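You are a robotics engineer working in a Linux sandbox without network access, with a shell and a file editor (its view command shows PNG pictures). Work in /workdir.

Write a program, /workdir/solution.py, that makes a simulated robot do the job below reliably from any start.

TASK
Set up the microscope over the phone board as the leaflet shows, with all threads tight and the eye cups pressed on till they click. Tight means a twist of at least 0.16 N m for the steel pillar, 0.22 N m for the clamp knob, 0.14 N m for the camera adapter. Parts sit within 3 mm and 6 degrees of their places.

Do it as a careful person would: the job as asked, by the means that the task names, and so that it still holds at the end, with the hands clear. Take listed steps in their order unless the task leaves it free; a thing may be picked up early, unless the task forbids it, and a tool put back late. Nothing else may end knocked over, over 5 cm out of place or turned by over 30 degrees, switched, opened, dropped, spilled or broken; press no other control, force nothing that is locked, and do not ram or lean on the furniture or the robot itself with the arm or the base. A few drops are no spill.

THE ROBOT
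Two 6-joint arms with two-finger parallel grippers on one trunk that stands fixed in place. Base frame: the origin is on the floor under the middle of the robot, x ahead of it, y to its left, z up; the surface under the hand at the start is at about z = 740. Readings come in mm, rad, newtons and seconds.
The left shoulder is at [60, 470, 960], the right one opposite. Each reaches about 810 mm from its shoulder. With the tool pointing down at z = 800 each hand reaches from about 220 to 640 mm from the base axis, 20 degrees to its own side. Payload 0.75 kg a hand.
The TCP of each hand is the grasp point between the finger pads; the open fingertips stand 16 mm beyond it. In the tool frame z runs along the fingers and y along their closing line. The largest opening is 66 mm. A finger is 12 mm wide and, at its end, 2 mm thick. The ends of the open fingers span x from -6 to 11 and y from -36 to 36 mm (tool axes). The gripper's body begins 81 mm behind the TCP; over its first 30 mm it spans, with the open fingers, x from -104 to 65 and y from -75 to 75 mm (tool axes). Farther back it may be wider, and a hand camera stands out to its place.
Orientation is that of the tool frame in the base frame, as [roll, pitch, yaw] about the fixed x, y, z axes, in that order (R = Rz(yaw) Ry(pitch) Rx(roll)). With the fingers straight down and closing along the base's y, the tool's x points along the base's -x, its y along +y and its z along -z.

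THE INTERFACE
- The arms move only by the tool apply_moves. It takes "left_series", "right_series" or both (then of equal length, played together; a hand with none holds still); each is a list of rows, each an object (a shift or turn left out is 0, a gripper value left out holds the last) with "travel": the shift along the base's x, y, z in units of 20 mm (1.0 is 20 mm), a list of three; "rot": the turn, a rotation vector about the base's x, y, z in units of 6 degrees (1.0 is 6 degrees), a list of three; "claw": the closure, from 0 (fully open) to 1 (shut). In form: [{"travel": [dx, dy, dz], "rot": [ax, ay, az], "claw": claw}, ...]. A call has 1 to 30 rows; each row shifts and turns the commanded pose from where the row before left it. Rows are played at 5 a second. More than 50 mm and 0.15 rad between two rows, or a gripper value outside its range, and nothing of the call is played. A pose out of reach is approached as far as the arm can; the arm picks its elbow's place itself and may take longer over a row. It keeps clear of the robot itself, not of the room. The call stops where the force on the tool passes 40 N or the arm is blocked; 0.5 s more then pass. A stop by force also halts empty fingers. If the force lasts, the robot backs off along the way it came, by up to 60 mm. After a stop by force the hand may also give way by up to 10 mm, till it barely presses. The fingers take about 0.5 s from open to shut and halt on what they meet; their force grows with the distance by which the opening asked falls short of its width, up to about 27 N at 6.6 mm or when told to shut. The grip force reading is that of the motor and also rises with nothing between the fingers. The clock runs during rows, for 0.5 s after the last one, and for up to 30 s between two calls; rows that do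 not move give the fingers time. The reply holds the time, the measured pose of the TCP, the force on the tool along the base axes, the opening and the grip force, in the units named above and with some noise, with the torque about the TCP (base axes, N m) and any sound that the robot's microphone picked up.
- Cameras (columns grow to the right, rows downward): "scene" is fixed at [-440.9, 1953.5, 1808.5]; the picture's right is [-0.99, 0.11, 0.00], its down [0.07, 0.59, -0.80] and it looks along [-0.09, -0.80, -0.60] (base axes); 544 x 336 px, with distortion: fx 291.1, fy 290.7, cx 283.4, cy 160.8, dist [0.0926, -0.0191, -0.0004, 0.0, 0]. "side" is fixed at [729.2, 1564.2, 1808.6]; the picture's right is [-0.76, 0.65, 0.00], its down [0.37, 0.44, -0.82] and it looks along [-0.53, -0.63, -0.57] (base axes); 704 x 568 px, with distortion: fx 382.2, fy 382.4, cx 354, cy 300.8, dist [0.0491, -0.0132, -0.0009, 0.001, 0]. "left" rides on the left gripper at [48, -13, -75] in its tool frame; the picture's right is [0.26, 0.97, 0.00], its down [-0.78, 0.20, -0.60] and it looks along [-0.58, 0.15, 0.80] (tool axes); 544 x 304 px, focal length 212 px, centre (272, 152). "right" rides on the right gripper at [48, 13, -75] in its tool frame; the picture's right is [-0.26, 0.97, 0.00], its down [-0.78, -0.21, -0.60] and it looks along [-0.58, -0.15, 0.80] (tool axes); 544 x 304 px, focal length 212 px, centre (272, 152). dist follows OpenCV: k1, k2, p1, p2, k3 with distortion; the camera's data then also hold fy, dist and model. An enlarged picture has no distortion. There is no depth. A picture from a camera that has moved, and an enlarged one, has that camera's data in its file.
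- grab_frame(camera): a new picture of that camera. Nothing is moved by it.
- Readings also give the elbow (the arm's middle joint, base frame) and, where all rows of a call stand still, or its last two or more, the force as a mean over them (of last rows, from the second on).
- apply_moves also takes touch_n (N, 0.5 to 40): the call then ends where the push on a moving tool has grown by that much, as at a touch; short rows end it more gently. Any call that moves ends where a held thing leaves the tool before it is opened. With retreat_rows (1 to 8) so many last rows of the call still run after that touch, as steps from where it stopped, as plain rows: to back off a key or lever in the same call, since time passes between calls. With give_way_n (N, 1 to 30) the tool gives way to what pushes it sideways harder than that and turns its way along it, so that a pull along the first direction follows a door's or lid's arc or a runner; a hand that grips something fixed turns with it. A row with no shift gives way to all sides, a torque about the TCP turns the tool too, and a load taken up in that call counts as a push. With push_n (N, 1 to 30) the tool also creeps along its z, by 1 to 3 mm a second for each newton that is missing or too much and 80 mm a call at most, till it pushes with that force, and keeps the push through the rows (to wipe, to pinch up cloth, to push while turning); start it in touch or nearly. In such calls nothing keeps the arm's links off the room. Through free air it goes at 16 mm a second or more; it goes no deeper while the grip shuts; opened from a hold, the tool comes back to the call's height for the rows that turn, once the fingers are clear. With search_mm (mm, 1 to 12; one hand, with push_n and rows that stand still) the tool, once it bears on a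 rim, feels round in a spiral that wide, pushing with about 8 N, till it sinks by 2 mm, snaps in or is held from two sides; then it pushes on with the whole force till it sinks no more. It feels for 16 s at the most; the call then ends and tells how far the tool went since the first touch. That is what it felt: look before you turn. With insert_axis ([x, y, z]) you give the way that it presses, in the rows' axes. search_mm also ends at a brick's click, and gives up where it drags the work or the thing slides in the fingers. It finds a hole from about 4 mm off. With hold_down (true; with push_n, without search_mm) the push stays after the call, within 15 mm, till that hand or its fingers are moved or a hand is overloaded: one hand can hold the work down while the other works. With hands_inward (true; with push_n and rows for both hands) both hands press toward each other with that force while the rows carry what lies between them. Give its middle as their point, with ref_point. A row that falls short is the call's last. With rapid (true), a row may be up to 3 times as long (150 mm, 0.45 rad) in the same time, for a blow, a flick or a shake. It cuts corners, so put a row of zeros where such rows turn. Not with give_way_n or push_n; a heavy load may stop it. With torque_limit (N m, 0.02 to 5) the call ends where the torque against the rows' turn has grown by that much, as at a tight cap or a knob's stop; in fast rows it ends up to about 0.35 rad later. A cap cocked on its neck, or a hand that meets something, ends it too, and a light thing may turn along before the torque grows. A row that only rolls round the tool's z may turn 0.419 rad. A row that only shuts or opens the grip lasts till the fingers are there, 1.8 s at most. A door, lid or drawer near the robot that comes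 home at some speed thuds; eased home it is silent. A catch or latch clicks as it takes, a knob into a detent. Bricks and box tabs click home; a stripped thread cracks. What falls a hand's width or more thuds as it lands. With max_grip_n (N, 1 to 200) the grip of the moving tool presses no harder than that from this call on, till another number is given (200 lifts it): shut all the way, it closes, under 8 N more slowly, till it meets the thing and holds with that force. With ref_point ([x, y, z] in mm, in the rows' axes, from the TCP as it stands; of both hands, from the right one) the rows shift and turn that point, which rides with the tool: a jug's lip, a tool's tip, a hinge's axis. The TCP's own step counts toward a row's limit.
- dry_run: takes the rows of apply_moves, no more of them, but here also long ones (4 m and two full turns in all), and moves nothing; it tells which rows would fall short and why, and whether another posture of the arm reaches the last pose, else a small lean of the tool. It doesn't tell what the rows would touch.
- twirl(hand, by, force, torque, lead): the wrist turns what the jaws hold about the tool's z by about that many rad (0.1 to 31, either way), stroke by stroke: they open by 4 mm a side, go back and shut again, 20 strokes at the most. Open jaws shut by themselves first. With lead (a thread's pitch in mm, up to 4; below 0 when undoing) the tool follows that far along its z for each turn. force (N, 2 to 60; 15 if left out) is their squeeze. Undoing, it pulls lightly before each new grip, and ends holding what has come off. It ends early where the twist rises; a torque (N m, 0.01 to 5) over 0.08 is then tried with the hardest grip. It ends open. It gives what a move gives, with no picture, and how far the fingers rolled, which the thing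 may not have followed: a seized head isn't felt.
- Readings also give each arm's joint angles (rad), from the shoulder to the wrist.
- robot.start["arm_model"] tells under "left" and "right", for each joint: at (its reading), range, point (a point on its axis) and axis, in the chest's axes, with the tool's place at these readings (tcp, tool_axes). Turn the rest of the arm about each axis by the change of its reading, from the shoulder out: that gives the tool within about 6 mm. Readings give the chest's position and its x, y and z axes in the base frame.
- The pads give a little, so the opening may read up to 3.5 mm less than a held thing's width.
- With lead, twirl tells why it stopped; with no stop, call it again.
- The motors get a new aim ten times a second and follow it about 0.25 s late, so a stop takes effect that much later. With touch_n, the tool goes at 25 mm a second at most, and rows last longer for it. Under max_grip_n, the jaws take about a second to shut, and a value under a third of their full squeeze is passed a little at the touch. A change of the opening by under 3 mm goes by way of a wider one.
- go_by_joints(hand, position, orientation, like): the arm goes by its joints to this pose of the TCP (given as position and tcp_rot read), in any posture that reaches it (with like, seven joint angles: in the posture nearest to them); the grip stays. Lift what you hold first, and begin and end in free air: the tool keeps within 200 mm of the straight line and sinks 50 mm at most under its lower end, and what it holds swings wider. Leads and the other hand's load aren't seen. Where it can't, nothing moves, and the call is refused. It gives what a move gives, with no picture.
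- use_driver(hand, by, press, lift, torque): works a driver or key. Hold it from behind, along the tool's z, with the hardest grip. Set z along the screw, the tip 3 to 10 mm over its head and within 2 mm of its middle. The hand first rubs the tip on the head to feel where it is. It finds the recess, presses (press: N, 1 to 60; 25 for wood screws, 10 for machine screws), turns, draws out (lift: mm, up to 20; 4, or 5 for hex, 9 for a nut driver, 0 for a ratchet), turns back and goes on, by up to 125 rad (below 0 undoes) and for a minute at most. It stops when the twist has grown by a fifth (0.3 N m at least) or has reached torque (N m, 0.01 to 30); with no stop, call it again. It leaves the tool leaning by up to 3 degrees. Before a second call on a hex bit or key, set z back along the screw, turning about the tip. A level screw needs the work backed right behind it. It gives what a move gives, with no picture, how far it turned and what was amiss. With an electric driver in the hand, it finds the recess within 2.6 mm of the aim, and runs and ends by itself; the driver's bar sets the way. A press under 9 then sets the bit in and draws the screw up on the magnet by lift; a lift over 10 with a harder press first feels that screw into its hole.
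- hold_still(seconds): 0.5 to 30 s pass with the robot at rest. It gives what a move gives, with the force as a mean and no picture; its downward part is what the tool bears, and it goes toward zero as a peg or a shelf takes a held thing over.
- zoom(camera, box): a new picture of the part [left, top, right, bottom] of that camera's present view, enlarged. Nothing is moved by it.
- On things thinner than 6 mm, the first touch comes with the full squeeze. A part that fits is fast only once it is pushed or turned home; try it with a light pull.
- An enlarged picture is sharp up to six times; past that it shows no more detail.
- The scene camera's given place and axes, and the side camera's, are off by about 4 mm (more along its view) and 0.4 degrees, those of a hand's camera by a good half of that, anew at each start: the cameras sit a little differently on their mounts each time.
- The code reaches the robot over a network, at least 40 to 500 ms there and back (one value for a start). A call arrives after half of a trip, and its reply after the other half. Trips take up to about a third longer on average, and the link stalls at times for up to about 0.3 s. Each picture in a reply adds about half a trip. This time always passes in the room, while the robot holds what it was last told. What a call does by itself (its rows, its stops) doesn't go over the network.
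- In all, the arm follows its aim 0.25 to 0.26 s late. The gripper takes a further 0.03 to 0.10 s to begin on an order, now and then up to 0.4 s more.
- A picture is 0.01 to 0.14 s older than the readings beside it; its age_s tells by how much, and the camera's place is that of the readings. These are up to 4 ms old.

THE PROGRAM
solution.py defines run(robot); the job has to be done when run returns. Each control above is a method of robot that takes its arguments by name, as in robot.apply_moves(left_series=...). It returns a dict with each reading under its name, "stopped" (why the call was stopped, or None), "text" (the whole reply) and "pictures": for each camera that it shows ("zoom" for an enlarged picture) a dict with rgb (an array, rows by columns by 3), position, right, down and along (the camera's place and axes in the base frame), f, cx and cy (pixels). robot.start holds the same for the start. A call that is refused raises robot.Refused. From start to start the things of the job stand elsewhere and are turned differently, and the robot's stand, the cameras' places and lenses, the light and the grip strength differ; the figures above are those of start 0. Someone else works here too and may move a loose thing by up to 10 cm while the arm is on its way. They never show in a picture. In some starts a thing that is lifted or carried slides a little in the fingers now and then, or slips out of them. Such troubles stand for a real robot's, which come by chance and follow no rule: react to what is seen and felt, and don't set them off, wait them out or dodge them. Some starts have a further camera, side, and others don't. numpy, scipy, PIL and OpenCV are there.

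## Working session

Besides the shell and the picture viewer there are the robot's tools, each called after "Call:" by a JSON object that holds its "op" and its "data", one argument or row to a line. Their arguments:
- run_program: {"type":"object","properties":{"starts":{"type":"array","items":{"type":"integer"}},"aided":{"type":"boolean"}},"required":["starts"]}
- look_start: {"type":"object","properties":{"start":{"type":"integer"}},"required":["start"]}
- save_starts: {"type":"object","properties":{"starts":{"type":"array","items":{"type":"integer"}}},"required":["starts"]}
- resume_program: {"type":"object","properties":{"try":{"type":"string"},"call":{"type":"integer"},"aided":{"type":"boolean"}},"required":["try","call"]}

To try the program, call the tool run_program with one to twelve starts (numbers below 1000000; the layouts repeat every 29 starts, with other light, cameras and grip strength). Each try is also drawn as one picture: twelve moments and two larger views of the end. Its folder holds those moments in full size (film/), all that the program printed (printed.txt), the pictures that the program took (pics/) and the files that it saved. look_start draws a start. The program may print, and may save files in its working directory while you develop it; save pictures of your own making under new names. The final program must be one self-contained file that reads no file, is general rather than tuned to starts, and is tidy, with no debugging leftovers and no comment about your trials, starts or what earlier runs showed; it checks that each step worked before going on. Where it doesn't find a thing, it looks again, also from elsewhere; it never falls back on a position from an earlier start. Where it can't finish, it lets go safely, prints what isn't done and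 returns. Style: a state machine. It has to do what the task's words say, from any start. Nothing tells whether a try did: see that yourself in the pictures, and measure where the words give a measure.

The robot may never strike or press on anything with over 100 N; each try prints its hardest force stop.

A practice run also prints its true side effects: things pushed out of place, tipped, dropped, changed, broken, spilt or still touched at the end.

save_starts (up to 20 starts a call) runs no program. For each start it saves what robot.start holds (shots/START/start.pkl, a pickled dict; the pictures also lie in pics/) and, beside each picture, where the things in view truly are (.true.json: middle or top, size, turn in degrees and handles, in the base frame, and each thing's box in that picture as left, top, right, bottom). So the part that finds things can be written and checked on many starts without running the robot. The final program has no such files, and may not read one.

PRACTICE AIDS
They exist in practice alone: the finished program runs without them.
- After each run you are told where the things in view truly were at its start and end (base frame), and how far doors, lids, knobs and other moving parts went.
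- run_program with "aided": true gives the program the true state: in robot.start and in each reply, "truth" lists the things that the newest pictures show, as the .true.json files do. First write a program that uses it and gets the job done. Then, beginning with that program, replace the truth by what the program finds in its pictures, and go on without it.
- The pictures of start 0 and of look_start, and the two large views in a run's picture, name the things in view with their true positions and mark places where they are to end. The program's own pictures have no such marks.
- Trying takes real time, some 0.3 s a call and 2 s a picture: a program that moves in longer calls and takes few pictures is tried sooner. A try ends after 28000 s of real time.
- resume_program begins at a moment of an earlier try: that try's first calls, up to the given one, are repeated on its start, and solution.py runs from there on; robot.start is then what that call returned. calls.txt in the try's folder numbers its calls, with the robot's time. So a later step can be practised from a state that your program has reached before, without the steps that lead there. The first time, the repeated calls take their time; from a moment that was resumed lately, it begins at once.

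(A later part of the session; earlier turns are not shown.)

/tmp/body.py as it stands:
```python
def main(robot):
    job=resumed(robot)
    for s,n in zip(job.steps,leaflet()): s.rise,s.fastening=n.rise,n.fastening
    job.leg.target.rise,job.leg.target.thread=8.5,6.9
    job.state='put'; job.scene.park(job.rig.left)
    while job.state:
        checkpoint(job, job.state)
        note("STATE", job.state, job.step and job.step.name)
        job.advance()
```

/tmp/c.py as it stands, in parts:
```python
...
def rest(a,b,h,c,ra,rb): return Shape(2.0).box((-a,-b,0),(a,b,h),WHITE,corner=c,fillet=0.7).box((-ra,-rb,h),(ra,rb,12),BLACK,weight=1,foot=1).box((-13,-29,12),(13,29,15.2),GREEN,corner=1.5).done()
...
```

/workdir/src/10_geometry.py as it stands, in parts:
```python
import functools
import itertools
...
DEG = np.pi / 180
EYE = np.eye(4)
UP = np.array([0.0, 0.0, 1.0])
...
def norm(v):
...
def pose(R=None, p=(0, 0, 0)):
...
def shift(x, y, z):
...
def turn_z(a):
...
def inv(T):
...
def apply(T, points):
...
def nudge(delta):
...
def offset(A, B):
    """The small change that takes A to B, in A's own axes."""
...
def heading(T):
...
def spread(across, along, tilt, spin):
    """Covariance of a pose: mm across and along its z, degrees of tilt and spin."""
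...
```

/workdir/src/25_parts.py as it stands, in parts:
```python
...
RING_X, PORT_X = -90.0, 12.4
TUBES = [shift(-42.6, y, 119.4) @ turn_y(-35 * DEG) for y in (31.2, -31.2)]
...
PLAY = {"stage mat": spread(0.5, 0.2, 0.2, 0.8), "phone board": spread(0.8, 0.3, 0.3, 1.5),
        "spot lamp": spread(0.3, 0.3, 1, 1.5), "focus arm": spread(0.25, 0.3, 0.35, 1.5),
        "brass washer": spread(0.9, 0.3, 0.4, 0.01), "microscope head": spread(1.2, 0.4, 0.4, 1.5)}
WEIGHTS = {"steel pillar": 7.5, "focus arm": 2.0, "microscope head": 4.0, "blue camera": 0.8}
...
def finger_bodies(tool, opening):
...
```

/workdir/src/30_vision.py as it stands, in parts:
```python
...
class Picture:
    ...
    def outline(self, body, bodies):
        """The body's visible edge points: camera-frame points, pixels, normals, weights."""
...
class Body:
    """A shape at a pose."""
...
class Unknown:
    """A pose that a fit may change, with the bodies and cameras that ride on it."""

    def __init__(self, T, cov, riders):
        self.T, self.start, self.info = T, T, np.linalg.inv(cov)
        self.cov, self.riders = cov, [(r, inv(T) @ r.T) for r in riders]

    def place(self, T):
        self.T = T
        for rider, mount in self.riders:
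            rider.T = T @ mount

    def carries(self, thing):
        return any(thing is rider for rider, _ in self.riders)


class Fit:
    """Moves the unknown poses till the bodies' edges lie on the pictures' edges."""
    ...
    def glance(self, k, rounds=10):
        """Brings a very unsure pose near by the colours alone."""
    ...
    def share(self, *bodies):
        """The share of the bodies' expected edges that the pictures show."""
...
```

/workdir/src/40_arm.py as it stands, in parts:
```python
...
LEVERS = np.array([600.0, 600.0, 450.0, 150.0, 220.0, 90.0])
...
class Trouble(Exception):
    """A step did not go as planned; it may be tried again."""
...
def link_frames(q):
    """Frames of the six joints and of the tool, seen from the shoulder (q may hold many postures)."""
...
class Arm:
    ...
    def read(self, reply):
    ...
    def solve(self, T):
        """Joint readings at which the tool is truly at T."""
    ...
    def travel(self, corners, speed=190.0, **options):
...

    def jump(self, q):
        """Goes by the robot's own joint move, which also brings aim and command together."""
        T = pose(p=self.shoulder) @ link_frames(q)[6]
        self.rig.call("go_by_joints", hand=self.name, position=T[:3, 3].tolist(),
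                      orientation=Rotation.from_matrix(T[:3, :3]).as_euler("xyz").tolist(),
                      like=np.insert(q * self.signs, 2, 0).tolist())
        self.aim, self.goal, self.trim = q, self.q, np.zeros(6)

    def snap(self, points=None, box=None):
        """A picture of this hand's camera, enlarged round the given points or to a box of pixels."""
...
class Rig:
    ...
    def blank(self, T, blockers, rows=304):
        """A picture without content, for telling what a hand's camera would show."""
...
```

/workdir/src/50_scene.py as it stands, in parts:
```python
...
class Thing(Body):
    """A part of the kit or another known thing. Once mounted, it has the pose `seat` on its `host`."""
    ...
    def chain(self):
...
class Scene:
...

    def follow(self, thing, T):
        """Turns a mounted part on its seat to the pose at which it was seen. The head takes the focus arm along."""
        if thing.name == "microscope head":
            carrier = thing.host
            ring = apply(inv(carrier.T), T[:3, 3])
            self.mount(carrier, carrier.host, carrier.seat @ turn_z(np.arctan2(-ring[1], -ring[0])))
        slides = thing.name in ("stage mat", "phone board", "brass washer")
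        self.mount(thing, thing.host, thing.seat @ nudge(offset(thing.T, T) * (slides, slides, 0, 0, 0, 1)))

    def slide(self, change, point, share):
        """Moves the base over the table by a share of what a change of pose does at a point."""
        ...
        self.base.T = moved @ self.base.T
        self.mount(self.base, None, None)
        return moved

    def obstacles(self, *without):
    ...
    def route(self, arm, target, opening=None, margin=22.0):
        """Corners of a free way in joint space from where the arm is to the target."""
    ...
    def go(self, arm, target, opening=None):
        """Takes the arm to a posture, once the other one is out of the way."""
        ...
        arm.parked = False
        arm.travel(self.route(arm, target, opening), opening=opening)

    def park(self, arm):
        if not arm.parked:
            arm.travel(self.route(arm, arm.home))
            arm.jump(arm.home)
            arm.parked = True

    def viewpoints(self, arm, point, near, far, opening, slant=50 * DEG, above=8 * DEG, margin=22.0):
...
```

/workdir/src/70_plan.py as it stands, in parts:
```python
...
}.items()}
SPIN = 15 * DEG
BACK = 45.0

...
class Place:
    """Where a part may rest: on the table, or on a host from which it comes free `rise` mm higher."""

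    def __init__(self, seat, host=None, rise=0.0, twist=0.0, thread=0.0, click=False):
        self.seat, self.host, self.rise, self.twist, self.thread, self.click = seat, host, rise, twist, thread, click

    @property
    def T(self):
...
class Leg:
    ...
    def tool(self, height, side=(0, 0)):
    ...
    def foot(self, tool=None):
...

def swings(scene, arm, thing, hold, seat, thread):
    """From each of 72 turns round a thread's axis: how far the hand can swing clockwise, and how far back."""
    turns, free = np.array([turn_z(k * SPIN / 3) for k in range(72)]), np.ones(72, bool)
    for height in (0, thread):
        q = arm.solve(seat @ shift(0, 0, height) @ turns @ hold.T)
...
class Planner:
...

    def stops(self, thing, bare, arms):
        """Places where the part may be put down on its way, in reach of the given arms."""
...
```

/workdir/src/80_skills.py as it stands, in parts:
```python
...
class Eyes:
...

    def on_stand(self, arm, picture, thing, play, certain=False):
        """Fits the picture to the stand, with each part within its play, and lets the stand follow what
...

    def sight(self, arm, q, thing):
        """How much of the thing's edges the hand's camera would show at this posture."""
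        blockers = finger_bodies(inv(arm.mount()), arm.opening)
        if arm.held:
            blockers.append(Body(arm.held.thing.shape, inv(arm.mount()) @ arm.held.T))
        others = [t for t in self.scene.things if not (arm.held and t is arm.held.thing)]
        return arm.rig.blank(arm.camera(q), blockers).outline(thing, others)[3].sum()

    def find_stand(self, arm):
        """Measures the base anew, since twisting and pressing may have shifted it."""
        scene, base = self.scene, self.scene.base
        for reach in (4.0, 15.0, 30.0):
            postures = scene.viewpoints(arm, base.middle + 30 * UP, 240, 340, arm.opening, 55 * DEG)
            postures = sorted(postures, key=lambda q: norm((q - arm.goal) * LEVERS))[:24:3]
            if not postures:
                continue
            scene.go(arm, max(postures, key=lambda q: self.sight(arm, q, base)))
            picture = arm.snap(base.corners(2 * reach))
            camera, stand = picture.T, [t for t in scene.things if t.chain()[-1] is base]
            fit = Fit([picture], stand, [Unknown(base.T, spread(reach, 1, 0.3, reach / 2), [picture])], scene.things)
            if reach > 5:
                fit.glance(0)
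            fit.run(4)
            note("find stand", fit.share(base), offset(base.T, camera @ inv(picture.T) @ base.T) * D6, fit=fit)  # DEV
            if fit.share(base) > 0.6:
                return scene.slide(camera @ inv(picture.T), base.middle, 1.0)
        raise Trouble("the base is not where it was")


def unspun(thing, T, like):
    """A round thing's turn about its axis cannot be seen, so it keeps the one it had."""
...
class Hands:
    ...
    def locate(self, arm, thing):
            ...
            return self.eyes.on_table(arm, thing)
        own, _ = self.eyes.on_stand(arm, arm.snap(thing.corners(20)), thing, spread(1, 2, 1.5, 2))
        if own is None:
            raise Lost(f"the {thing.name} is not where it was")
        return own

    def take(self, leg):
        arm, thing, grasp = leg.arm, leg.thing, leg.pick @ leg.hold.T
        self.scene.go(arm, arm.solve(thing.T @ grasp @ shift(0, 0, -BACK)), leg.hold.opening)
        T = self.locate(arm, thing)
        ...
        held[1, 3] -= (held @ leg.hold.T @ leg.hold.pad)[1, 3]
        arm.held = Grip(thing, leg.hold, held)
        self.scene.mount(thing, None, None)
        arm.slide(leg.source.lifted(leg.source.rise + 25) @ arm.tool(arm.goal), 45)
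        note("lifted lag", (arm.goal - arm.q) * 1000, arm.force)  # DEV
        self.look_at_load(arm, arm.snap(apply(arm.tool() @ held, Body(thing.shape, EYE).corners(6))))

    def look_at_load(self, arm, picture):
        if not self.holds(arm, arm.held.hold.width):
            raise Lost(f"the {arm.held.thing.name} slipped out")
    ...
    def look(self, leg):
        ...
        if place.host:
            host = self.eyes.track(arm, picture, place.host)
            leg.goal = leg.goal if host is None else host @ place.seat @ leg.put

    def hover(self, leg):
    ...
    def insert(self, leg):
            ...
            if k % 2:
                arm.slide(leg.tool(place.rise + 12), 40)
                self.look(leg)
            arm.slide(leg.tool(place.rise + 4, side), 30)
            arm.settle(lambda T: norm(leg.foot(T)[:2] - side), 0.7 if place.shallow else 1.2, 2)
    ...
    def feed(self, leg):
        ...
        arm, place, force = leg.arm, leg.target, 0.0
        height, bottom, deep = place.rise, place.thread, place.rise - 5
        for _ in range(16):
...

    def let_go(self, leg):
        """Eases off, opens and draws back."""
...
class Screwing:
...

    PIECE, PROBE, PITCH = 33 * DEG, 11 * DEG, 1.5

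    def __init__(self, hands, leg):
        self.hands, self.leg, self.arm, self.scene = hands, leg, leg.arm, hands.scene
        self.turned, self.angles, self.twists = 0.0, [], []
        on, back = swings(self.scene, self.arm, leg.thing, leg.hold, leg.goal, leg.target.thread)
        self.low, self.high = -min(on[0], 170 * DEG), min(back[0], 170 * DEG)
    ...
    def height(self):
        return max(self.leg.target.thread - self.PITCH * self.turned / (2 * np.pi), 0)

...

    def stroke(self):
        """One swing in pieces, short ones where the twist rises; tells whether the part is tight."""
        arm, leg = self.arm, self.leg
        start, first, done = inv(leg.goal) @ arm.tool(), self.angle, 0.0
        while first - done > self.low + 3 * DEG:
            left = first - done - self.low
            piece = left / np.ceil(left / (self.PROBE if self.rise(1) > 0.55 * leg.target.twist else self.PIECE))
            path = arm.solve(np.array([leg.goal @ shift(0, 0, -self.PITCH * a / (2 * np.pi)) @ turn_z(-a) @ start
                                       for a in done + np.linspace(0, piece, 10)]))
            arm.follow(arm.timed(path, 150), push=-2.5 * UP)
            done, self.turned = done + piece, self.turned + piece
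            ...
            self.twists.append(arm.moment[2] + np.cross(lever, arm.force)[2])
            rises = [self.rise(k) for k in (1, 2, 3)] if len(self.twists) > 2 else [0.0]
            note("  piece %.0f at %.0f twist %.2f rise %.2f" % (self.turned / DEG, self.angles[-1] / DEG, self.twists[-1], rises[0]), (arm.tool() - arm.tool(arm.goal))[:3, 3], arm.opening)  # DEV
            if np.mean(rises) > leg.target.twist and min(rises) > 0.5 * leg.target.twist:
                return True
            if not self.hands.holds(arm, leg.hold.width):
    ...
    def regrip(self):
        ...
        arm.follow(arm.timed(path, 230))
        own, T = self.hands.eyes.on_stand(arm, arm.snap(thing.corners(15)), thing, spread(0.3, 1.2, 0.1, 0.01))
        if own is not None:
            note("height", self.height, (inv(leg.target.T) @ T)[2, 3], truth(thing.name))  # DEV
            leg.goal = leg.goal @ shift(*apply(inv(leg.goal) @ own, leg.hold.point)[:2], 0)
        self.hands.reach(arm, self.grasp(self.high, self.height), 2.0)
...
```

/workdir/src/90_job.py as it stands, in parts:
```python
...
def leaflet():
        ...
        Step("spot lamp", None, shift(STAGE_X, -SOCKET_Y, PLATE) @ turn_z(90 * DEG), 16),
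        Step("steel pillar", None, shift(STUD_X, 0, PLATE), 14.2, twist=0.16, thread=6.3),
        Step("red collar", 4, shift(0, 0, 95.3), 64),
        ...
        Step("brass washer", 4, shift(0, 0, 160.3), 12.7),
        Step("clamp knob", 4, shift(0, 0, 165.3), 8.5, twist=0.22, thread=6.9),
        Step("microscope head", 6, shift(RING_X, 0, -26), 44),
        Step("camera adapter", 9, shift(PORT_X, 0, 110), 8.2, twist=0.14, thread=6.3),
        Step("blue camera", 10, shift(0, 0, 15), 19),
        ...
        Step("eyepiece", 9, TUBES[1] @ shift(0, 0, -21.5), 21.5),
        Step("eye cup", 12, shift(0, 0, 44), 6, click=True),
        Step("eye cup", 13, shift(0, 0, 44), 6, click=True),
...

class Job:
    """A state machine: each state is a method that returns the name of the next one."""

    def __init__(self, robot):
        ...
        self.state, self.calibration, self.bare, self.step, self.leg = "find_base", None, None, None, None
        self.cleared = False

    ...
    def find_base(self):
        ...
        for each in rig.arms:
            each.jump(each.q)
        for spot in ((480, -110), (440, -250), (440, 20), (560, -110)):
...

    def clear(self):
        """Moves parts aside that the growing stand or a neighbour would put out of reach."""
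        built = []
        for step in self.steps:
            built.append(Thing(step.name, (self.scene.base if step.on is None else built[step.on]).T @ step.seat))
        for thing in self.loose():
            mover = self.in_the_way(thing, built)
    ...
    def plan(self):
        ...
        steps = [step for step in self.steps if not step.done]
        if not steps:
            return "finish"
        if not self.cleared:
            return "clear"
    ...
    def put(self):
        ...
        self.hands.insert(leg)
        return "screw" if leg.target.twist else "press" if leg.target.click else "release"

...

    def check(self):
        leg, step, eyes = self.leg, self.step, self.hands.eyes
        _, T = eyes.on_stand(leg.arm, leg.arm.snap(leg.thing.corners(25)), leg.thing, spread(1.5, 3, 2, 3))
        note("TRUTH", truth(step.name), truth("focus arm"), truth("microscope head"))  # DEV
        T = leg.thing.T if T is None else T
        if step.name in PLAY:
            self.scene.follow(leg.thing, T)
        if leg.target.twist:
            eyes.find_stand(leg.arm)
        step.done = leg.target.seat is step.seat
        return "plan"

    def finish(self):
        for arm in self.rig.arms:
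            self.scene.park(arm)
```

```bash
cd /workdir && cat tools/ed.py && cat > /tmp/e1.py <<'EOF'
from ed import sub
sub('30','''    """A pose that a fit may change, with the bodies and cameras that ride on it."""

    def __init__(self, T, cov, riders):
        self.T, self.start, self.info = T, T, np.linalg.inv(cov)
        self.cov, self.riders = cov, [(r, inv(T) @ r.T) for r in riders]

    def place(self, T):
        self.T = T
        for rider, mount in self.riders:
            rider.T = T @ mount

    def carries(self, thing):
        return any(thing is rider for rider, _ in self.riders)
''','''    """A pose that a fit may change, with the bodies, cameras and other unknowns that ride on it."""

    def __init__(self, T, cov, riders):
        self.T, self.start, self.info = T, T, np.linalg.inv(cov)
        self.cov, self.riders, self.children = cov, riders, []

    def place(self, T):
        move, self.T = T @ np.linalg.inv(self.T), T
        for rider in self.riders + self.children:
            rider.T = move @ rider.T
        for child in self.children:
            child.start = move @ child.start

    def carries(self, thing):
        return thing in self.riders
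''')
sub('25','''"brass washer": spread(0.9, 0.3, 0.4, 0.01), "microscope head": spread(1.2, 0.4, 0.4, 1.5)}''',
'''"brass washer": spread(0.9, 0.3, 0.4, 0.01), "microscope head": spread(0.3, 0.4, 0.4, 2)}
SWIVELS = ("focus arm", "microscope head")''')
sub('40','''    def jump(self, q):
        """Goes by the robot's own joint move, which also brings aim and command together."""
        T = pose(p=self.shoulder) @ link_frames(q)[6]
        self.rig.call("go_by_joints", hand=self.name, position=T[:3, 3].tolist(),
                      orientation=Rotation.from_matrix(T[:3, :3]).as_euler("xyz").tolist(),
                      like=np.insert(q * self.signs, 2, 0).tolist())
        self.aim, self.goal, self.trim = q, self.q, np.zeros(6)
''','''    def sync(self):
        """Rows are relative, so the robot's command drifts off the aim; its own joint move brings it back."""
        T = pose(p=self.shoulder) @ link_frames(self.aim)[6]
        before = self.tool()  # DEV
        with contextlib.suppress(Trouble):
            self.rig.call("go_by_joints", hand=self.name, position=T[:3, 3].tolist(),
                          orientation=Rotation.from_matrix(T[:3, :3]).as_euler("xyz").tolist(),
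                          like=np.insert(self.aim * self.signs, 2, 0).tolist())
        note("sync", (self.tool() - before)[:3, 3], (self.tool() - self.tool(self.goal))[:3, 3])  # DEV
''')
sub('10','import functools','import contextlib\nimport functools')
sub('50','''    def follow(self, thing, T):
        """Turns a mounted part on its seat to the pose at which it was seen. The head takes the focus arm along."""
        if thing.name == "microscope head":
            carrier = thing.host
            ring = apply(inv(carrier.T), T[:3, 3])
            self.mount(carrier, carrier.host, carrier.seat @ turn_z(np.arctan2(-ring[1], -ring[0])))
        slides = thing.name in ("stage mat", "phone board", "brass washer")
        self.mount(thing, thing.host, thing.seat @ nudge(offset(thing.T, T) * (slides, slides, 0, 0, 0, 1)))
''','''    def stand(self):
        """The base and all that is mounted on it, hosts first."""
        return sorted((t for t in self.things if t.chain()[-1] is self.base), key=lambda t: len(t.chain()))

    def follow(self, thing, change):
        """Lets a part of the stand take as much of a small change as its seat allows."""
        slides = thing.name in ("base", "stage mat", "phone board", "brass washer")
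        step = nudge(change * (slides, slides, 0, 0, 0, thing.name not in ROUND))
        thing.T = thing.T @ step
        self.mount(thing, thing.host, thing.host and thing.seat @ step)
''')
sub('50','''        self.mount(self.base, None, None)
        return moved
''','''        self.mount(self.base, None, None)
''')
sub('50','''        arm.travel(self.route(arm, target, opening), opening=opening)
''','''        arm.travel(self.route(arm, target, opening), opening=opening)
        if self.calibrated: arm.sync()
''')
sub('50','''            arm.jump(arm.home)
''','''            arm.sync()
''')
sub('50','''        if self.calibrated: arm.sync()
''','''        arm.sync()
''')
sub('90','each.jump(each.q)','each.sync()')
s=open('/workdir/src/80_skills.py').read()
a=s.index('    def on_stand('); b=s.index('    def sight(')
s=s[:a]+'''    def on_stand(self, arm, picture, thing, play, certain=False, swing=0.0):
        """Fits the picture to the stand, with each part within its play and the swivels within `swing`
        degrees more, and lets the stand follow what was seen. Returns one thing's pose for this arm and
        its pose on its host. Too little showing of it or, where it is `certain` to be there, of the
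        whole stand, counts as a loss."""
        camera, scene = picture.T, self.scene
        stand = {t: Body(t.shape, t.T) for t in scene.stand()}
        others = [stand.get(t, t) for t in scene.things if not (arm.held and t is arm.held.thing)]
        picture.blockers = self.blockers(arm)
        about, movers = pose(p=picture.tool[:3, 3]), {}
        for mover in [t for t in stand if t is thing or t.name in PLAY]:
            riders = [stand[t] for t in stand if mover in t.chain()]
            if mover is thing or sum(picture.outline(rider, others)[3].sum() for rider in riders) > 3:
                turns = swing * (1 + SWIVELS.index(mover.name)) if mover.name in SWIVELS else 0
                cov = (play if mover is thing else PLAY[mover.name]) + spread(0, 0, 0, turns)
                movers[mover] = Unknown(mover.T, cov, riders)
                for host in set(mover.chain()[1:]) & set(movers):
                    movers[host].children.append(movers[mover])
        unknowns = [Unknown(about, spread(1.5, 1.2, 0.3, 0.5), [picture])] + list(movers.values())
        if thing is scene.base and play[0, 0] > 4:
            unknowns.append(unknowns.pop(0))
        fit, seen = Fit([picture], list(stand.values()), unknowns, others), stand[thing]
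        if play[0, 0] > 50:
            fit.glance(0)
        fit.run()
        T, change = unspun(thing, seen.T, movers[thing].start), camera @ inv(picture.T)
        note("stand", thing.name, fit.share(seen), fit.share(*stand.values()), "of %.0f" % fit.support.get(id(seen), (0, 0))[1], "arm", offset(thing.T, change @ thing.T) * D6, "play", offset(movers[thing].start, T) * D6, "swivel", [round(offset(u.start, u.T)[5] / DEG, 1) for t, u in movers.items() if t.name in SWIVELS], fit=fit)  # DEV
        picture.T = camera
        if (fit.share(*stand.values()) if certain else fit.share(seen)) < 0.45:
            raise Lost(f"the {thing.name} is not where it was")
        for mover, unknown in movers.items():
            if mover is scene.base or mover.name in PLAY:
                scene.follow(mover, offset(unknown.start, unknown.T))
        scene.slide(change, about[:3, 3], 0.7)
        return change @ T, thing.host and inv(stand[thing.host].T) @ T

    def track(self, arm, picture, thing):
        """The pose of a part of the stand for this arm."""
        play = PLAY.get(thing.name, spread(0.3, 0.3, 0.15, 0.05))
        try:
            return self.on_stand(arm, picture, thing, play, True)[0]
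        except Lost:
            return self.on_stand(arm, picture, thing, play, True, 4.0)[0]

    @staticmethod
    def blockers(arm):
        """What rides with the hand's camera, in its axes."""
        back = inv(arm.mount())
        load = [Body(arm.held.thing.shape, back @ arm.held.T, 0.8)] if arm.held else []
        return finger_bodies(back, arm.opening) + load

'''+s[b:]
a=s.index('        blockers = finger_bodies(inv(arm.mount()), arm.opening)\n        if arm.held:'); b=s.index('def unspun')
s=s[:a]+'''        others = [t for t in self.scene.things if not (arm.held and t is arm.held.thing)]
        return arm.rig.blank(arm.camera(q), self.blockers(arm)).outline(thing, others)[3].sum()

    def find_stand(self, arm):
        """Measures the whole stand anew, since twisting and pressing shift the base and turn the swivels."""
        scene, base = self.scene, self.scene.base
        chief = [base] + [t for t in scene.stand() if t.name in SWIVELS]
        corners = np.vstack([t.corners() for t in chief])
        for reach in (4.0, 4.0, 15.0, 30.0):
            postures = scene.viewpoints(arm, corners.mean(0), 220, 320, arm.opening, 55 * DEG)
            postures = sorted(postures, key=lambda q: norm((q - arm.goal) * LEVERS))[:40:4]
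            if not postures:
                continue
            scene.go(arm, max(postures, key=lambda q: np.prod([self.sight(arm, q, t) for t in chief])))
            picture = arm.snap(np.vstack([t.corners(2 * reach) for t in chief]))
            with contextlib.suppress(Lost):
                self.on_stand(arm, picture, base, spread(reach, 0.3, 0.1, reach / 2), False, 4.0)
                return self.on_stand(arm, picture, base, spread(1, 0.3, 0.1, 0.5), False)
        raise Trouble("the base is not where it was")


'''+s[b:]
open('/workdir/src/80_skills.py','w').write(s)
sub('80','''        own, _ = self.eyes.on_stand(arm, arm.snap(thing.corners(20)), thing, spread(1, 2, 1.5, 2))
        if own is None:
            raise Lost(f"the {thing.name} is not where it was")
        return own

    def take(self, leg):
        arm, thing, grasp = leg.arm, leg.thing, leg.pick @ leg.hold.T
''','''        return self.eyes.on_stand(arm, arm.snap(thing.corners(20)), thing, spread(1, 2, 1.5, 2))[0]

    def seize(self, leg):
        """Closes the hand on the part where it is, and returns that pose."""
        arm, thing, grasp = leg.arm, leg.thing, leg.pick @ leg.hold.T
''')
sub('80','''        arm.held = Grip(thing, leg.hold, held)
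        self.scene.mount(thing, None, None)
        arm.slide(leg.source''','''        arm.held = Grip(thing, leg.hold, held)
        return T

    def take(self, leg):
        arm, thing = leg.arm, leg.thing
        self.seize(leg)
        self.scene.mount(thing, None, None)
        arm.slide(leg.source''')
sub('80','''arm.snap(apply(arm.tool() @ held, Body(thing.shape, EYE).corners(6))))''','''arm.snap(Body(thing.shape, arm.tool() @ arm.held.T).corners(6)))''')
sub('80','''            host = self.eyes.track(arm, picture, place.host)
            leg.goal = leg.goal if host is None else host @ place.seat @ leg.put
''','''            leg.goal = self.eyes.track(arm, picture, place.host) @ place.seat @ leg.put
''')
sub('80','''                arm.slide(leg.tool(place.rise + 12), 40)
''','''                arm.slide(leg.tool(place.rise + 12), 40)
                arm.sync()
''')
sub('80','''    def let_go(self, leg):''','''    def align(self, leg):
        """Grips the head and moves it, with the focus arm, to where it belongs over the base."""
        arm, head, force = leg.arm, leg.thing, 0.0
        leg.goal = self.seize(leg) @ inv(head.T) @ leg.target.T
        arm.held.weight = 0.0
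        for _ in range(14):
            arm.slide(leg.tool(0), 20, push=force * leg.goal[:3, 1])
            miss = leg.foot()[1]
            note("  align", force, leg.foot(), offset(leg.goal, arm.tool() @ arm.held.T)[3:] / DEG, arm.force)  # DEV
            if abs(miss) < 0.4:
                break
            force = np.clip(force * (force * miss < 0) - np.clip(0.7 * miss, -1.5, 1.5), -8, 8)
        self.scene.rest(head, head.T @ inv(self.seen) if False else head.T)

    def let_go(self, leg):''')
EOF
tools/py /tmp/e1.py
```

```text
def sub(f,a,b,n=1):
    import glob
    f=glob.glob(f'/workdir/src/{f}*')[0] if not f.startswith('/') else f
    s=open(f).read(); assert a in s,(f,a); open(f,'w').write(s.replace(a,b,n))
```

```bash
cd /workdir && cat > /tmp/e2.py <<'EOF'
from ed import sub
sub('80','''        leg.goal = self.seize(leg) @ inv(head.T) @ leg.target.T
''','''        correction = inv(head.T) @ leg.target.T
        leg.goal = self.seize(leg) @ correction
''')
sub('80','''        self.scene.rest(head, head.T @ inv(self.seen) if False else head.T)
''','''        self.let_go(leg)
''')
sub('70','''SPIN = 15 * DEG
''','''GUIDES = holds("microscope head", ((14, 0, 80), 10, 55.2, [0, 180], TILTS),
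               ((PORT_X, 0, 125), 8, 30, range(0, 360, 15), (60, 68, 76, 84), 2.0))
SPIN = 15 * DEG
''')
sub('70','''    """Where a part may rest: on the table, or on a host from which it comes free `rise` mm higher."""

    def __init__(self, seat, host=None, rise=0.0, twist=0.0, thread=0.0, click=False):
        self.seat, self.host, self.rise, self.twist, self.thread, self.click = seat, host, rise, twist, thread, click
''','''    """Where a part may rest: on the table, or on a host from which it comes free `rise` mm higher.
    It slides down to the height `catch`; from there it goes on by a thread or with a click."""

    def __init__(self, seat, host=None, rise=0.0, catch=0.0, pitch=0.0, twist=0.0):
        self.seat, self.host, self.rise, self.catch, self.pitch, self.twist = seat, host, rise, catch, pitch, twist
''')
import re
for f in ('70_plan','80_skills'):
    p=f'/workdir/src/{f}.py'; s=open(p).read(); s=s.replace('target.thread','target.catch').replace('place.thread','place.catch').replace('seat, thread):','seat, catch):').replace('(0, thread):','(0, catch):'); open(p,'w').write(s)
sub('70','''    def stops(self, thing, bare, arms):''','''    def guide(self, head, target):
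        """The handiest way to grip the mounted head and move it to its place."""
        def cost(way):
            arm, hold = way
            tools = np.array([[head.T @ hold.T @ shift(0, 0, -back) for back in (BACK, BACK / 2, 0)]])
            return self.awkwardness(arm, tools, hold.opening, self.scene.obstacles(head))[0] + hold.cost
        arm, hold = min(itertools.product(self.arms, GUIDES), key=cost)
        if not np.isfinite(cost((arm, hold))):
            raise Trouble("the head cannot be gripped")
        note("guide", arm.name, hold.width, hold.tilt, GUIDES.index(hold), cost((arm, hold)))  # DEV
        return Leg(head, arm, hold, Place(head.seat, head.host), EYE, target, EYE)

    def stops(self, thing, bare, arms):''')
sub('80','PIECE, PROBE, PITCH = 33 * DEG, 11 * DEG, 1.5','PIECE, PROBE = 33 * DEG, 11 * DEG')
sub('80','self.turned, self.angles, self.twists = 0.0, [], []','self.turned, self.angles, self.twists, self.lead = 0.0, [], [], leg.target.pitch / (2 * np.pi)')
sub('80','self.PITCH * self.turned / (2 * np.pi), 0)','self.lead * self.turned, 0)')
sub('80','''    def stroke(self):
        """One swing in pieces, short ones where the twist rises; tells whether the part is tight."""
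        arm, leg = self.arm, self.leg
        start, first, done = inv(leg.goal) @ arm.tool(), self.angle, 0.0
''','''    def tight(self):
        """Whether the twist is well over the one asked for, or has been over it for long."""
        rises = np.array([self.rise(k) for k in range(1, 7)]) / self.leg.target.twist
        return rises[:3].min() > 0.6 and (rises[:3].mean() > 1.35 or rises.mean() > 1.15)

    def stroke(self):
        """One swing in pieces, short ones where the twist rises; tells whether the part is tight."""
        arm, leg = self.arm, self.leg
        start, first, done = inv(leg.goal) @ arm.tool(), self.angle, 0.0
        way = self.steering()
''')
sub('80','''            path = arm.solve(np.array([leg.goal @ shift(0, 0, -self.PITCH * a / (2 * np.pi)) @ turn_z(-a) @ start
                                       for a in done + np.linspace(0, piece, 10)]))
''','''            path = arm.solve(np.array([leg.goal @ shift(0, way * min(a, 1), -self.lead * a) @ turn_z(-a) @ start
                                       for a in done + np.linspace(0, piece, 10)]))
''')
sub('80','''            rises = [self.rise(k) for k in (1, 2, 3)] if len(self.twists) > 2 else [0.0]
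''','')
sub('80','self.twists[-1], rises[0])','self.twists[-1], self.rise(1))')
sub('80','''            if np.mean(rises) > leg.target.twist and min(rises) > 0.5 * leg.target.twist:
''','''            if self.tight():
''')
sub('80','''        way = self.steering()
''','''        way = inv(leg.goal)[:3, :3] @ self.homeward()
''')
sub('80','''leg.goal @ shift(0, way * min(a, 1), -self.lead * a) @ turn_z(-a) @ start''','''leg.goal @ pose(p=way * min(a, 1) - self.lead * a * UP) @ turn_z(-a) @ start''')
sub('80','''    def tight(self):''','''    def homeward(self):
        """A small shift against the swing of the focus arm, if the thread rides on that."""
        for host in self.leg.target.host.chain():
            if host.name == "focus arm":
                return host.T[:3, 1] * np.clip(45 * heading(host.seat), -2, 2)
        return np.zeros(3)

    def tight(self):''')
sub('80','''        own, T = self.hands.eyes.on_stand(arm, arm.snap(thing.corners(15)), thing, spread(0.3, 1.2, 0.1, 0.01))
        if own is not None:
            note("height", self.height, (inv(leg.target.T) @ T)[2, 3], truth(thing.name))  # DEV
''','''        with contextlib.suppress(Lost):
            own, seat = self.hands.eyes.on_stand(arm, arm.snap(thing.corners(25)), thing, spread(0.3, 1.2, 0.1, 0.01),
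                                                 swing=1.5)
            note("height", self.height, (inv(leg.target.seat) @ seat)[2, 3], truth(thing.name))  # DEV
''')
sub('80','most = 2 * np.pi * (self.leg.target.catch / self.PITCH + 2.5)','most = self.leg.target.catch / self.lead + 5 * np.pi')
sub('90','twist=0.16, thread=6.3','catch=6.3, pitch=1.5, twist=0.16')
sub('90','twist=0.22, thread=6.9','catch=6.9, pitch=1.25, twist=0.22')
sub('90','twist=0.14, thread=6.3','catch=4.2, pitch=1.5, twist=0.14')
sub('90','6, click=True','6, catch=1.5',2)
sub('90','"press" if leg.target.click else','"press" if leg.target.catch else')
s=open('/workdir/src/90_job.py').read()
a=s.index('    def check(self):')
s=s[:a]+'''    def check(self):
        """Looks whether the part sits in its place; if not, it counts as lying there loose."""
        leg, eyes = self.leg, self.hands.eyes
        picture = leg.arm.snap(leg.thing.corners(25))
        _, seat = eyes.on_stand(leg.arm, picture, leg.thing, spread(1.5, 3, 2, 3), swing=4.0 * bool(leg.target.catch))
        miss = offset(leg.target.seat, seat)
        note("CHECK", leg.thing.name, miss * D6, truth(leg.thing.name), truth("focus arm"), truth("microscope head"))  # DEV
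        if norm(miss[:2]) > 2.2 or abs(miss[2]) > 1.8 or norm(miss[3:5]) > 4 * DEG or (
                abs(miss[5]) > 4 * DEG and leg.thing.name not in SWIVELS):
            self.scene.mount(leg.thing, leg.target.host, seat)
            raise Trouble(f"the {leg.thing.name} does not sit right")
        self.step.done = leg.target.seat is self.step.seat
        if leg.target.catch:
            eyes.find_stand(leg.arm)
        return "plan"

    def astray(self):
        """How far the head and its eye cups are from their places over the base, at worst."""
        points = [(0, 0, 0), (RING_X / 3, 0, 0)] + [apply(tube, (0, 0, 32)) for tube in TUBES]
        misses = apply(self.steps[HEAD].thing.T, points) - apply(self.layout()[HEAD].T, points)
        return np.linalg.norm(misses, axis=1).max()

    def align(self):
        head, self.alignments = self.steps[HEAD], self.alignments + 1
        place = Place(inv(self.scene.base.T) @ self.layout()[HEAD].T, self.scene.base)
        self.leg = self.planner.guide(head.thing, place)
        self.hands.align(self.leg)
        for step in (self.steps[head.on], head):
            self.scene.mount(step.thing, step.thing.host, step.seat)
        self.hands.eyes.find_stand(self.leg.arm)
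        note("ALIGNED", self.astray(), [heading(self.steps[k].thing.T) / DEG for k in (6, 9)], truth("base"), truth("focus arm"), truth("microscope head"))  # DEV
        return "plan"

    def finish(self):
        for arm in self.rig.arms:
            self.scene.park(arm)
'''
open('/workdir/src/90_job.py','w').write(s)
sub('90','''        built = []
        for step in self.steps:
            built.append(Thing(step.name, (self.scene.base if step.on is None else built[step.on]).T @ step.seat))
        for thing''','''        built = self.layout()
        for thing''')
sub('90','''    def clear(self):''','''    def layout(self):
        """Each step's part where the leaflet has it."""
        built = []
        for step in self.steps:
            built.append(Thing(step.name, (self.scene.base if step.on is None else built[step.on]).T @ step.seat))
        return built

    def clear(self):''')
sub('90','''        if not steps:
            return "finish"
''','''        limit = 1.5 if self.steps[ADAPTER].done and not self.steps[ADAPTER + 1].done else 8.0 if steps else 2.1
        if self.steps[ADAPTER].done and self.astray() > limit + 0.2 * self.alignments:
            return "align"
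        self.alignments = 0
        if not steps:
            return "finish"
''')
sub('90','self.cleared = False','self.cleared, self.alignments = False, 0')
sub('90','''

class Job:''','''

HEAD, ADAPTER = 9, 10


class Job:''')
EOF
tools/py /tmp/e2.py && ls runs/031_start9/state_07[89]* && python3 tools/n.py 031_9 780 810 -x 'piece|feed|close' | cut -c1-260; grep -n "name" shots/9/pics/*scene*.true.json | head -3; python3 tools/truth.py 9 2>/dev/null | head -30
```

```text
runs/031_start9/state_0785_release.pkl
runs/031_start9/state_0787_check.pkl
runs/031_start9/state_0790_plan.pkl
runs/031_start9/state_0790_take.pkl
785 STATE release camera adapter
787 STATE check camera adapter
788 f034 stand camera adapter 0.82 0.64 of 99 arm [-0.35 -1.34 -0.56 0.04 -0.12 -0.95] play [-0.29 -1.03 1.11 0.15 -0.11 0.]
788 TRUTH [([464.0, -128.0, 979.0], 74.0, 0, [962.0, 996.0])] [([491.0, -123.0, 898.0], -86.0, 0, [877.0, 918.0])] [([440.0, -124.0, 914.0], -99.0, 0, [850.0, 979.0])]
790 f035 find stand 0.88 [2.05 10.16 0.02 0.12 -0.19 -1.03]
790 STATE plan camera adapter
790 plan blue camera right tilt 25 hold 4 total 0.52 pick 0.10 put 0.29 stop 0 [464.34 -116.24 977.3]
790 STATE take blue camera
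792 f036 table blue camera 0.93 [1.43 0.68 0.72 -0.19 0.02 -0.]
802 lifted lag [0.13 2.71 -6.99 0.65 3.43 5.02] [1.3 0.9 -3.5]
803 f037 hand blue camera 0.92 [0.12 -0.07 0.44 0.03 -0.19 -0.] open 36.30
803 STATE hover blue camera
803 sights [46.98 10.82 56.11 57.61 0. 53.46 53.54]
805 f038 hand blue camera 0.83 [-0.31 -0.02 -0.18 -0.02 0.35 0.] open 36.30
805 f039 stand microscope head 0.15 0.17 of 10 arm [-0.38 0.48 -0.22 0.08 0.21 0.] play [0.98 -0.04 0.05 -0.01 0.26 0.05]
805 STATE put blue camera
808 try 0 [0. 0.] [-1.93 -1.1 19.99]
1:{"time_s": 0.0, "things": [{"name": "stage mat", "centre": [433.0, 326.0, 745.0], "size": [88.0, 56.0, 9.0], "yaw": 103.0, "tilt": 0, "foot_top_z": [740.0, 749.0], "box": [107, 127, 120, 137]}, {"name": "phone board", "centre": [293.0, 270.0, 754.0], "size": [58.0, 26.0, 5.0], "yaw": -72.0, "tilt": 0, "foot_top_z": [752.0, 757.0], "box": [138, 123, 143, 130]}, {"name": "red collar", "centre": [425.0, 175.0, 752.0], "size": [36.0, 34.0, 25.0], "yaw": -176.0, "tilt": 0, "foot_top_z": [740.0, 765.0], "box": [122, 113, 129, 119]}, {"name": "focus arm", "centre": [329.0, 74.0, 760.0], "size": [70.0, 140.0, 40.0], "yaw": 161.0, "tilt": 0, "foot_top_z": [740.0, 780.0], "box": [136, 99, 152, 115]}, {"name": "brass washer", "centre": [216.0, 25.0, 742.0], "size": [32.0, 30.0, 5.0], "yaw": -156.0, "tilt": 0, "foot_top_z": [740.0, 745.0]}, {"name": "microscope head", "centre": [438.0, -308.0, 804.0], "size": [94.0, 84.0, 128.0], "yaw": -5.0, "tilt": 0, "foot_top_z": [740.0, 868.0], "box": [148, 60, 156, 80]}, {"name": "eyepiece", "centre": [247.0, -284.0, 765.0], "size": [30.0, 30.0, 50.0], "yaw": -82.0, "tilt": 0, "foot_top_z": [740.0, 790.0], "box": [174, 74, 178, 82]}, {"name": "eyepiece", "centre": [343.0, -411.0, 765.0], "size": [30.0, 30.0,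 50.0], "yaw": -22.0, "tilt": 0, "foot_top_z": [740.0, 790.0], "box": [166, 64, 170, 71]}, {"name": "blue camera", "centre": [338.0, -263.0, 767.0], "size": [38.0, 38.0, 54.0], "yaw": -22.0, "tilt": 0, "foot_top_z": [740.0, 794.0], "box": [158, 74, 165, 82]}, {"name": "spot lamp", "centre": [709.0, -436.0, 748.0], "size": [31.0, 20.0, 81.0], "yaw": 52.0, "tilt": 87, "foot_top_z": [735.0, 761.0]}, {"name": "spot lamp", "centre": [618.0, -514.0, 748.0], "size": [31.0, 20.0, 81.0], "yaw": 91.0, "tilt": 87, "foot_top_z": [735.0, 761.0]}, {"name": "steel pillar", "centre": [626.0, 179.0, 826.0], "size": [40.0, 38.0, 173.0], "yaw": 104.0, "tilt": 0, "foot_top_z": [740.0, 913.0], "box": [82, 91, 96, 117]}, {"name": "clamp knob", "centre": [493.0, 181.0, 751.0], "size": [40.0, 40.0, 22.0], "yaw": -163.0, "tilt": 0, "foot_top_z": [740.0, 762.0], "box": [109, 112, 117, 118]}, {"name": "eye cup", "centre": [282.0, -177.0, 748.0], "size": [36.0, 34.0, 16.0], "yaw": 107.0, "tilt": 0, "foot_top_z": [740.0, 756.0], "box": [164, 86, 170, 90]}, {"name": "eye cup", "centre": [358.0, -505.0, 748.0], "size": [36.0, 34.0, 16.0], "yaw": -89.0, "tilt": 0, "foot_top_z": [740.0, 756.0]}, {"name": "camera adapter", "centre": [407.0, -432.0, 757.0], "size": [30.0, 29.0, 34.0], "yaw": 68.0, "tilt": 0, "foot_top_z": [740.0, 774.0], "box": [158, 64, 163, 71]}]}
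0 ['scene', 'right', 'left', 'side'] [341.6, 88.0, 993.4] [408.8, -243.8, 1029.0] [-0.1, 0.1, 959.9] [-440.9 1953.5 1808.5] 211.6 211.6 (304, 544, 3)
1 ['scene', 'right', 'left', 'side'] [282.6, 64.0, 1074.6] [368.9, -354.7, 1063.0] [0.0, 0.0, 960.0] [ 765.9  -97.7 2265.5] 211.6 211.6 (304, 544, 3)
2 ['scene', 'right', 'left', 'side'] [274.7, 91.2, 1069.8] [357.9, -215.2, 995.8] [-0.0, -0.1, 960.0] [ 807.5  442.  2334. ] 211.6 211.6 (304, 544, 3)
3 ['scene', 'right', 'left', 'side'] [393.1, 222.8, 974.8] [332.5, -117.7, 1021.7] [0.1, 0.0, 960.1] [ 408.3 2111.7 1985.4] 211.6 211.6 (304, 544, 3)
4 ['scene', 'right', 'left', 'side'] [340.5, 93.4, 973.5] [302.5, -184.5, 1082.3] [-0.0, 0.2, 960.1] [ 822.9 -160.8 2237.7] 211.6 211.6 (304, 544, 3)
5 ['scene', 'right', 'left', 'side'] [350.8, 25.4, 949.9] [414.5, -295.5, 1035.6] [0.0, 0.2, 960.1] [-589.4 2253.8 1979.4] 211.6 211.6 (304, 544, 3)
6 ['scene', 'right', 'left', 'side'] [335.5, 111.5, 1018.9] [433.3, -334.6, 980.3] [0.2, -0.0, 959.9] [ 769.2 2234.8 2226. ] 211.6 211.6 (304, 544, 3)
7 ['scene', 'right', 'left', 'side'] [346.4, 64.6, 974.2] [371.0, -190.6, 1004.1] [0.1, -0.0, 960.0] [-283.2 1639.  2217.2] 211.6 211.6 (304, 544, 3)
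8 ['scene', 'right', 'left', 'side'] [339.7, 98.0, 985.2] [411.5, -279.7, 1026.5] [0.1, -0.1, 960.1] [ 686.5  839.  2317.1] 211.6 211.6 (304, 544, 3)
9 ['scene', 'right', 'left', 'side'] [343.1, 82.6, 1003.5] [381.2, -261.1, 1021.9] [0.1, -0.0, 960.1] [-753.5 2073.8 2184.5] 211.6 211.6 (304, 544, 3)
10 ['scene', 'right', 'left', 'side'] [372.7, 189.2, 1022.2] [330.1, -122.7, 980.6] [-0.1, 0.1, 959.9] [ 303.  2520.6 2144.1] 211.6 211.6 (304, 544, 3)
11 ['scene', 'right', 'left', 'side'] [349.5, 48.2, 977.3] [354.0, -222.3, 1073.4] [0.0, -0.1, 960.0] [ 712.5 1432.6 1922.3] 211.6 211.6 (304, 544, 3)
12 ['scene', 'right', 'left', 'side'] [348.0, 59.9, 1010.1] [357.5, -215.9, 1047.8] [0.0, -0.0, 959.9] [-818.9 2180.5 2008. ] 211.6 211.6 (304, 544, 3)
13 ['scene', 'right', 'left', 'side'] [373.1, 187.6, 1018.0] [330.6, -123.2, 1004.7] [0.2, 0.1, 959.8] [ 746.8 2157.9 1471.3] 211.6 211.6 (304, 544, 3)
14 ['scene', 'right', 'left', 'side'] [287.2, 32.5, 1074.6] [375.5, -329.9, 999.0] [0.1, 0.0, 959.9] [ 766.6 -115.6 2277.7] 211.6 211.6 (304, 544, 3)
15 ['scene', 'right', 'left', 'side'] [330.7, 126.3, 1045.1] [376.7, -178.8, 997.6] [-0.0, -0.1, 960.0] [ 686.1 1397.2 1984.2] 211.6 211.6 (304, 544, 3)
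16 ['scene', 'right', 'left', 'side'] [349.4, 50.9, 1011.1] [312.0, -165.8, 1081.6] [-0.1, -0.0, 960.0] [-135.5   -7.  1493.4] 211.6 211.6 (304, 544, 3)
17 ['scene', 'right', 'left', 'side'] [319.2, 153.0, 1051.4] [330.0, -123.2, 980.7] [-0.1, 0.1, 959.9] [ 748.3 1055.9 2190.9] 211.6 211.6 (304, 544, 3)
18 ['scene', 'right', 'left', 'side'] [348.4, 55.6, 1012.5] [414.8, -401.4, 974.9] [0.1, 0.2, 960.0] [ 774.7 1445.4 1781.9] 211.6 211.6 (304, 544, 3)
19 ['scene', 'right', 'left', 'side'] [339.1, 100.7, 1041.5] [425.4, -306.7, 999.8] [0.1, 0.0, 960.0] [ 215.7 2073.9 2149.5] 211.6 211.6 (304, 544, 3)
blue camera [38.0, 38.0, 54.0] {'box', 'size', 'foot_top_z', 'tilt', 'centre', 'yaw', 'name'}
   0:492,-520,767 y-161; 1:435,-348,767 y66; 2:361,-343,767 y-112; 3:394,-269,767 y-99; 4:667,-469,767 y-96; 5:646,-375,767 y-161; 6:307,-497,767 y180; 7:500,-425,767 y-69; 8:506,-589,767 y14; 9:338,-263,767 y-22; 10:241,-194,767 y-169; 11:467,-217,767 y-146; 12:381,-489,767 y-100; 13:463,-419,767 y-148; 14:301,-387,767 y144; 15:483,-419,767 y-36; 16:420,-521,767 y-105; 17:304,-290,767 y-167; 18:246,-403,767 y-84; 19:395,-387,767 y115
brass washer [32.0, 30.0, 5.0] {'box', 'size', 'foot_top_z', 'tilt', 'centre', 'yaw', 'name'}
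   0:339,136,742 y10; 1:307,52,742 y-41; 2:480,-283,742 y161; 3:675,-191,742 y-155; 4:344,273,742 y18; 5:462,306,742 y62; 6:369,-218,742 y42; 7:330,191,742 y171; 9:216,25,742 y-156; 10:618,-63,742 y-88; 11:631,123,742 y110; 12:450,70,742 y17; 13:292,324,742 y-131; 14:576,116,742 y-130; 15:638,59,742 y103; 16:274,-30,742 y-99; 17:370,-222,742 y69; 18:246,216,742 y1
camera adapter [30.0, 29.0, 34.0] {'box', 'size', 'foot_top_z', 'tilt', 'centre', 'yaw', 'name'}
   0:352,-351,757 y141; 1:625,-376,757 y-175; 2:463,-491,757 y67; 3:466,-223,757 y6; 4:496,-495,757 y-144; 5:451,-420,757 y58; 6:316,-150,757 y-22; 7:403,-302,757 y40; 8:407,-245,757 y-57; 9:407,-432,757 y68; 10:255,-60,757 y139; 11:510,-485,757 y44; 12:412,-267,757 y-129; 13:500,-350,757 y64; 14:476,-321,757 y12; 15:477,-216,757 y166; 16:307,-213,757 y-129; 17:445,-417,757 y13; 18:233,-333,757 y97; 19:305,-428,757 y132
clamp knob [40.0, 40.0, 22.0] {'box', 'size', 'foot_top_z', 'tilt', 'centre', 'yaw', 'name'}
   0:372,195,751 y15; 1:282,-43,751 y76; 2:632,379,751 y57; 3:355,336,751 y81; 4:550,362,751 y-27; 5:461,86,751 y-100; 6:410,122,751 y-77; 7:421,77,751 y33; 8:364,135,751 y4; 9:493,181,751 y-163; 10:523,407,751 y78; 11:283,89,751 y167; 12:623,149,751 y64; 13:445,382,751 y57; 14:497,100,751 y-24; 15:556,363,751 y129; 16:361,73,751 y2; 17:587,384,751 y15; 18:322,338,751 y11; 19:368,176,751 y-170
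eye cup [36.0, 34.0, 16.0] {'box', 'size', 'foot_top_z', 'tilt', 'centre', 'yaw', 'name'}
   0:573,-416,748 y-81; 0:537,-212,748 y-26; 1:244,-230,748 y-53; 1:534,-312,748 y171; 2:693,-391,748 y69; 2:414,-216,748 y-20; 3:442,-437,748 y0; 3:303,5,748 y-85; 4:514,-259,748 y68; 4:361,-372,748 y-153; 5:516,-250,748 y-3; 5:343,-436,748 y85; 6:409,-404,748 y144; 6:321,-333,748 y-78; 7:539,-220,748 y-35; 8:243,-438,748 y148; 8:288,-43,748 y1; 9:282,-177,748 y107; 9:358,-505,748 y-89; 10:658,-320,748 y-22; 10:319,-418,748 y168; 11:297,-403,748 y-45; 11:286,-109,748 y-78; 12:366,-158,748 y-91; 12:343,-102,748 y72; 13:355,-201,748 y-65; 13:425,-224,748 y154; 14:293,-286,748 y36; 14:592,-503,748 y72; 15:367,143,748 y-69; 15:370,-142,748 y169; 16:619,-329,748 y49; 16:409,-217,748 y169; 17:307,-33,748 y-29; 17:508,-451,748 y-125; 18:263,-21,748 y9; 18:260,-260,748 y50; 19:331,-292,748 y-69; 19:414,57,748 y-179
```

```bash
cd /workdir && cat > /tmp/b2.py <<'EOF'
def refresh(job):
    for s,n in zip(job.steps,leaflet()): s.rise,s.fastening=n.rise,n.fastening
    if job.leg and job.leg.target.host: job.leg.target=job.place_of(job.step)
    job.alignments=0
STOP_AT = %STOP%
def main(robot):
    job=resumed(robot); refresh(job)
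    while job.state:
        checkpoint(job, job.state)
        note("STATE", job.state, job.step and job.step.name)
        if STOP_AT(job): break
        job.advance()
EOF
cp /tmp/b2.py tools/body_f.py
cat > /tmp/t.py <<'EOF'
import rp
from rp import *
rp.first=lambda r:440
job=at('031_9',787)
for s,n in zip(job.steps,S.leaflet()): s.rise,s.fastening=n.rise,n.fastening
job.leg.target=job.place_of(job.step); job.alignments=0
try: steps(job)
except Exception as e: print(repr(e))
notes()
EOF
tools/py /tmp/t.py; head -3 runs/031_start9/calls.txt | cut -c1-150; tail -2 runs/031_start9/calls.txt | cut -c1-150
```

```text
END call 790: go_by_joints
[788 0s cpu1] f001 stand camera adapter 0.82 0.63 of 98 arm [ 0.35 -1.22 -0.31 -0.05 -0.1 -0.22] play [-0.39 0.13 0.88 0.04 0.12 0. ] swivel [np.float64(-0.1), np.float64(-7.2)]
[788 0s cpu1] CHECK camera adapter [-0.39 0.13 0.88 0.04 0.12 0. ] [([464.0, -128.0, 979.0], 74.0, 0, [962.0, 996.0])] [([491.0, -123.0, 898.0], -86.0, 0, [877.0, 918.0])] [([440.0, -124.0, 914.0], -99.0, 0, [850.0, 979.
1 0.9 s go_by_joints
2 1.8 s go_by_joints
3 5.0 s apply_moves
912 1523.9 s apply_moves
913 1524.9 s apply_moves
```

```bash
cd /workdir && sed -i 's/\[round(offset(u.start, u.T)\[5\] \/ DEG, 1) for t, u in movers.items() if t.name in SWIVELS\]/np.array([offset(u.start, u.T)[5] \/ DEG for t, u in movers.items() if t.name in SWIVELS])/' src/80_skills.py && tools/res.sh 031_start9 787 'lambda j: False' tools/body_f.py
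```

```text
/workdir/runs/031_start9/state_0787_check.pkl
2582 lines
```

Call:
{"op": "resume_program", "data": {
  "try": "031_start9",
  "call": 787,
  "aided": true
}}

```text
start 9: the program ran to its end; ended at 1382 s after 1 calls; force stops 0; side effects: none; picture: runs/032_start9/film.png
truly, at the start (base frame, mm): stage mat middle [433.0, 326.0, 745.0], turned 103.0 degrees; phone board middle [293.0, 270.0, 754.0], turned -72.0 degrees; red collar middle [425.0, 175.0, 752.0], turned -176.0 degrees; focus arm middle [329.0, 74.0, 760.0], turned 161.0 degrees; brass washer middle [216.0, 25.0, 742.0], turned -156.0 degrees; microscope head middle [438.0, -308.0, 804.0], turned -5.0 degrees; eyepiece middle [247.0, -284.0, 765.0], turned -82.0 degrees; eyepiece middle [343.0, -411.0, 765.0], turned -22.0 degrees; blue camera middle [338.0, -263.0, 767.0], turned -22.0 degrees; spot lamp middle [709.0, -436.0, 748.0], turned 52.0 degrees; spot lamp middle [618.0, -514.0, 748.0], turned 91.0 degrees; steel pillar middle [626.0, 179.0, 826.0], turned 104.0 degrees; clamp knob middle [493.0, 181.0, 751.0], turned -163.0 degrees; eye cup middle [282.0, -177.0, 748.0], turned 107.0 degrees; eye cup middle [358.0, -505.0, 748.0], turned -89.0 degrees; camera adapter middle [407.0, -432.0, 757.0], turned 68.0 degrees
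truly, at the end (base frame, mm): stage mat middle [433.0, 326.0, 745.0], turned 103.0 degrees; phone board middle [293.0, 270.0, 754.0], turned -72.0 degrees; red collar middle [542.0, -119.0, 865.0], turned 142.0 degrees; focus arm middle [491.0, -123.0, 898.0], turned -86.0 degrees; brass washer middle [543.0, -119.0, 920.0], turned 55.0 degrees; microscope head middle [440.0, -124.0, 914.0], turned -98.0 degrees; eyepiece middle [247.0, -284.0, 765.0], turned -82.0 degrees; eyepiece middle [343.0, -411.0, 765.0], turned -22.0 degrees; blue camera middle [338.0, -263.0, 767.0], turned -22.0 degrees; spot lamp middle [709.0, -436.0, 748.0], turned 52.0 degrees; spot lamp middle [620.0, -513.0, 748.0], turned 92.0 degrees; steel pillar middle [543.0, -119.0, 845.0], turned -63.0 degrees; clamp knob middle [543.0, -119.0, 934.0], turned -51.0 degrees; eye cup middle [282.0, -177.0, 748.0], turned 107.0 degrees; eye cup middle [358.0, -505.0, 748.0], turned -89.0 degrees; camera adapter middle [464.0, -128.0, 979.0], turned 75.0 degrees
tion.py", line 2449, in check
    raise Trouble(f"the {leg.thing.name} does not sit right")
<run_path>.Trouble: the camera adapter does not sit right
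```

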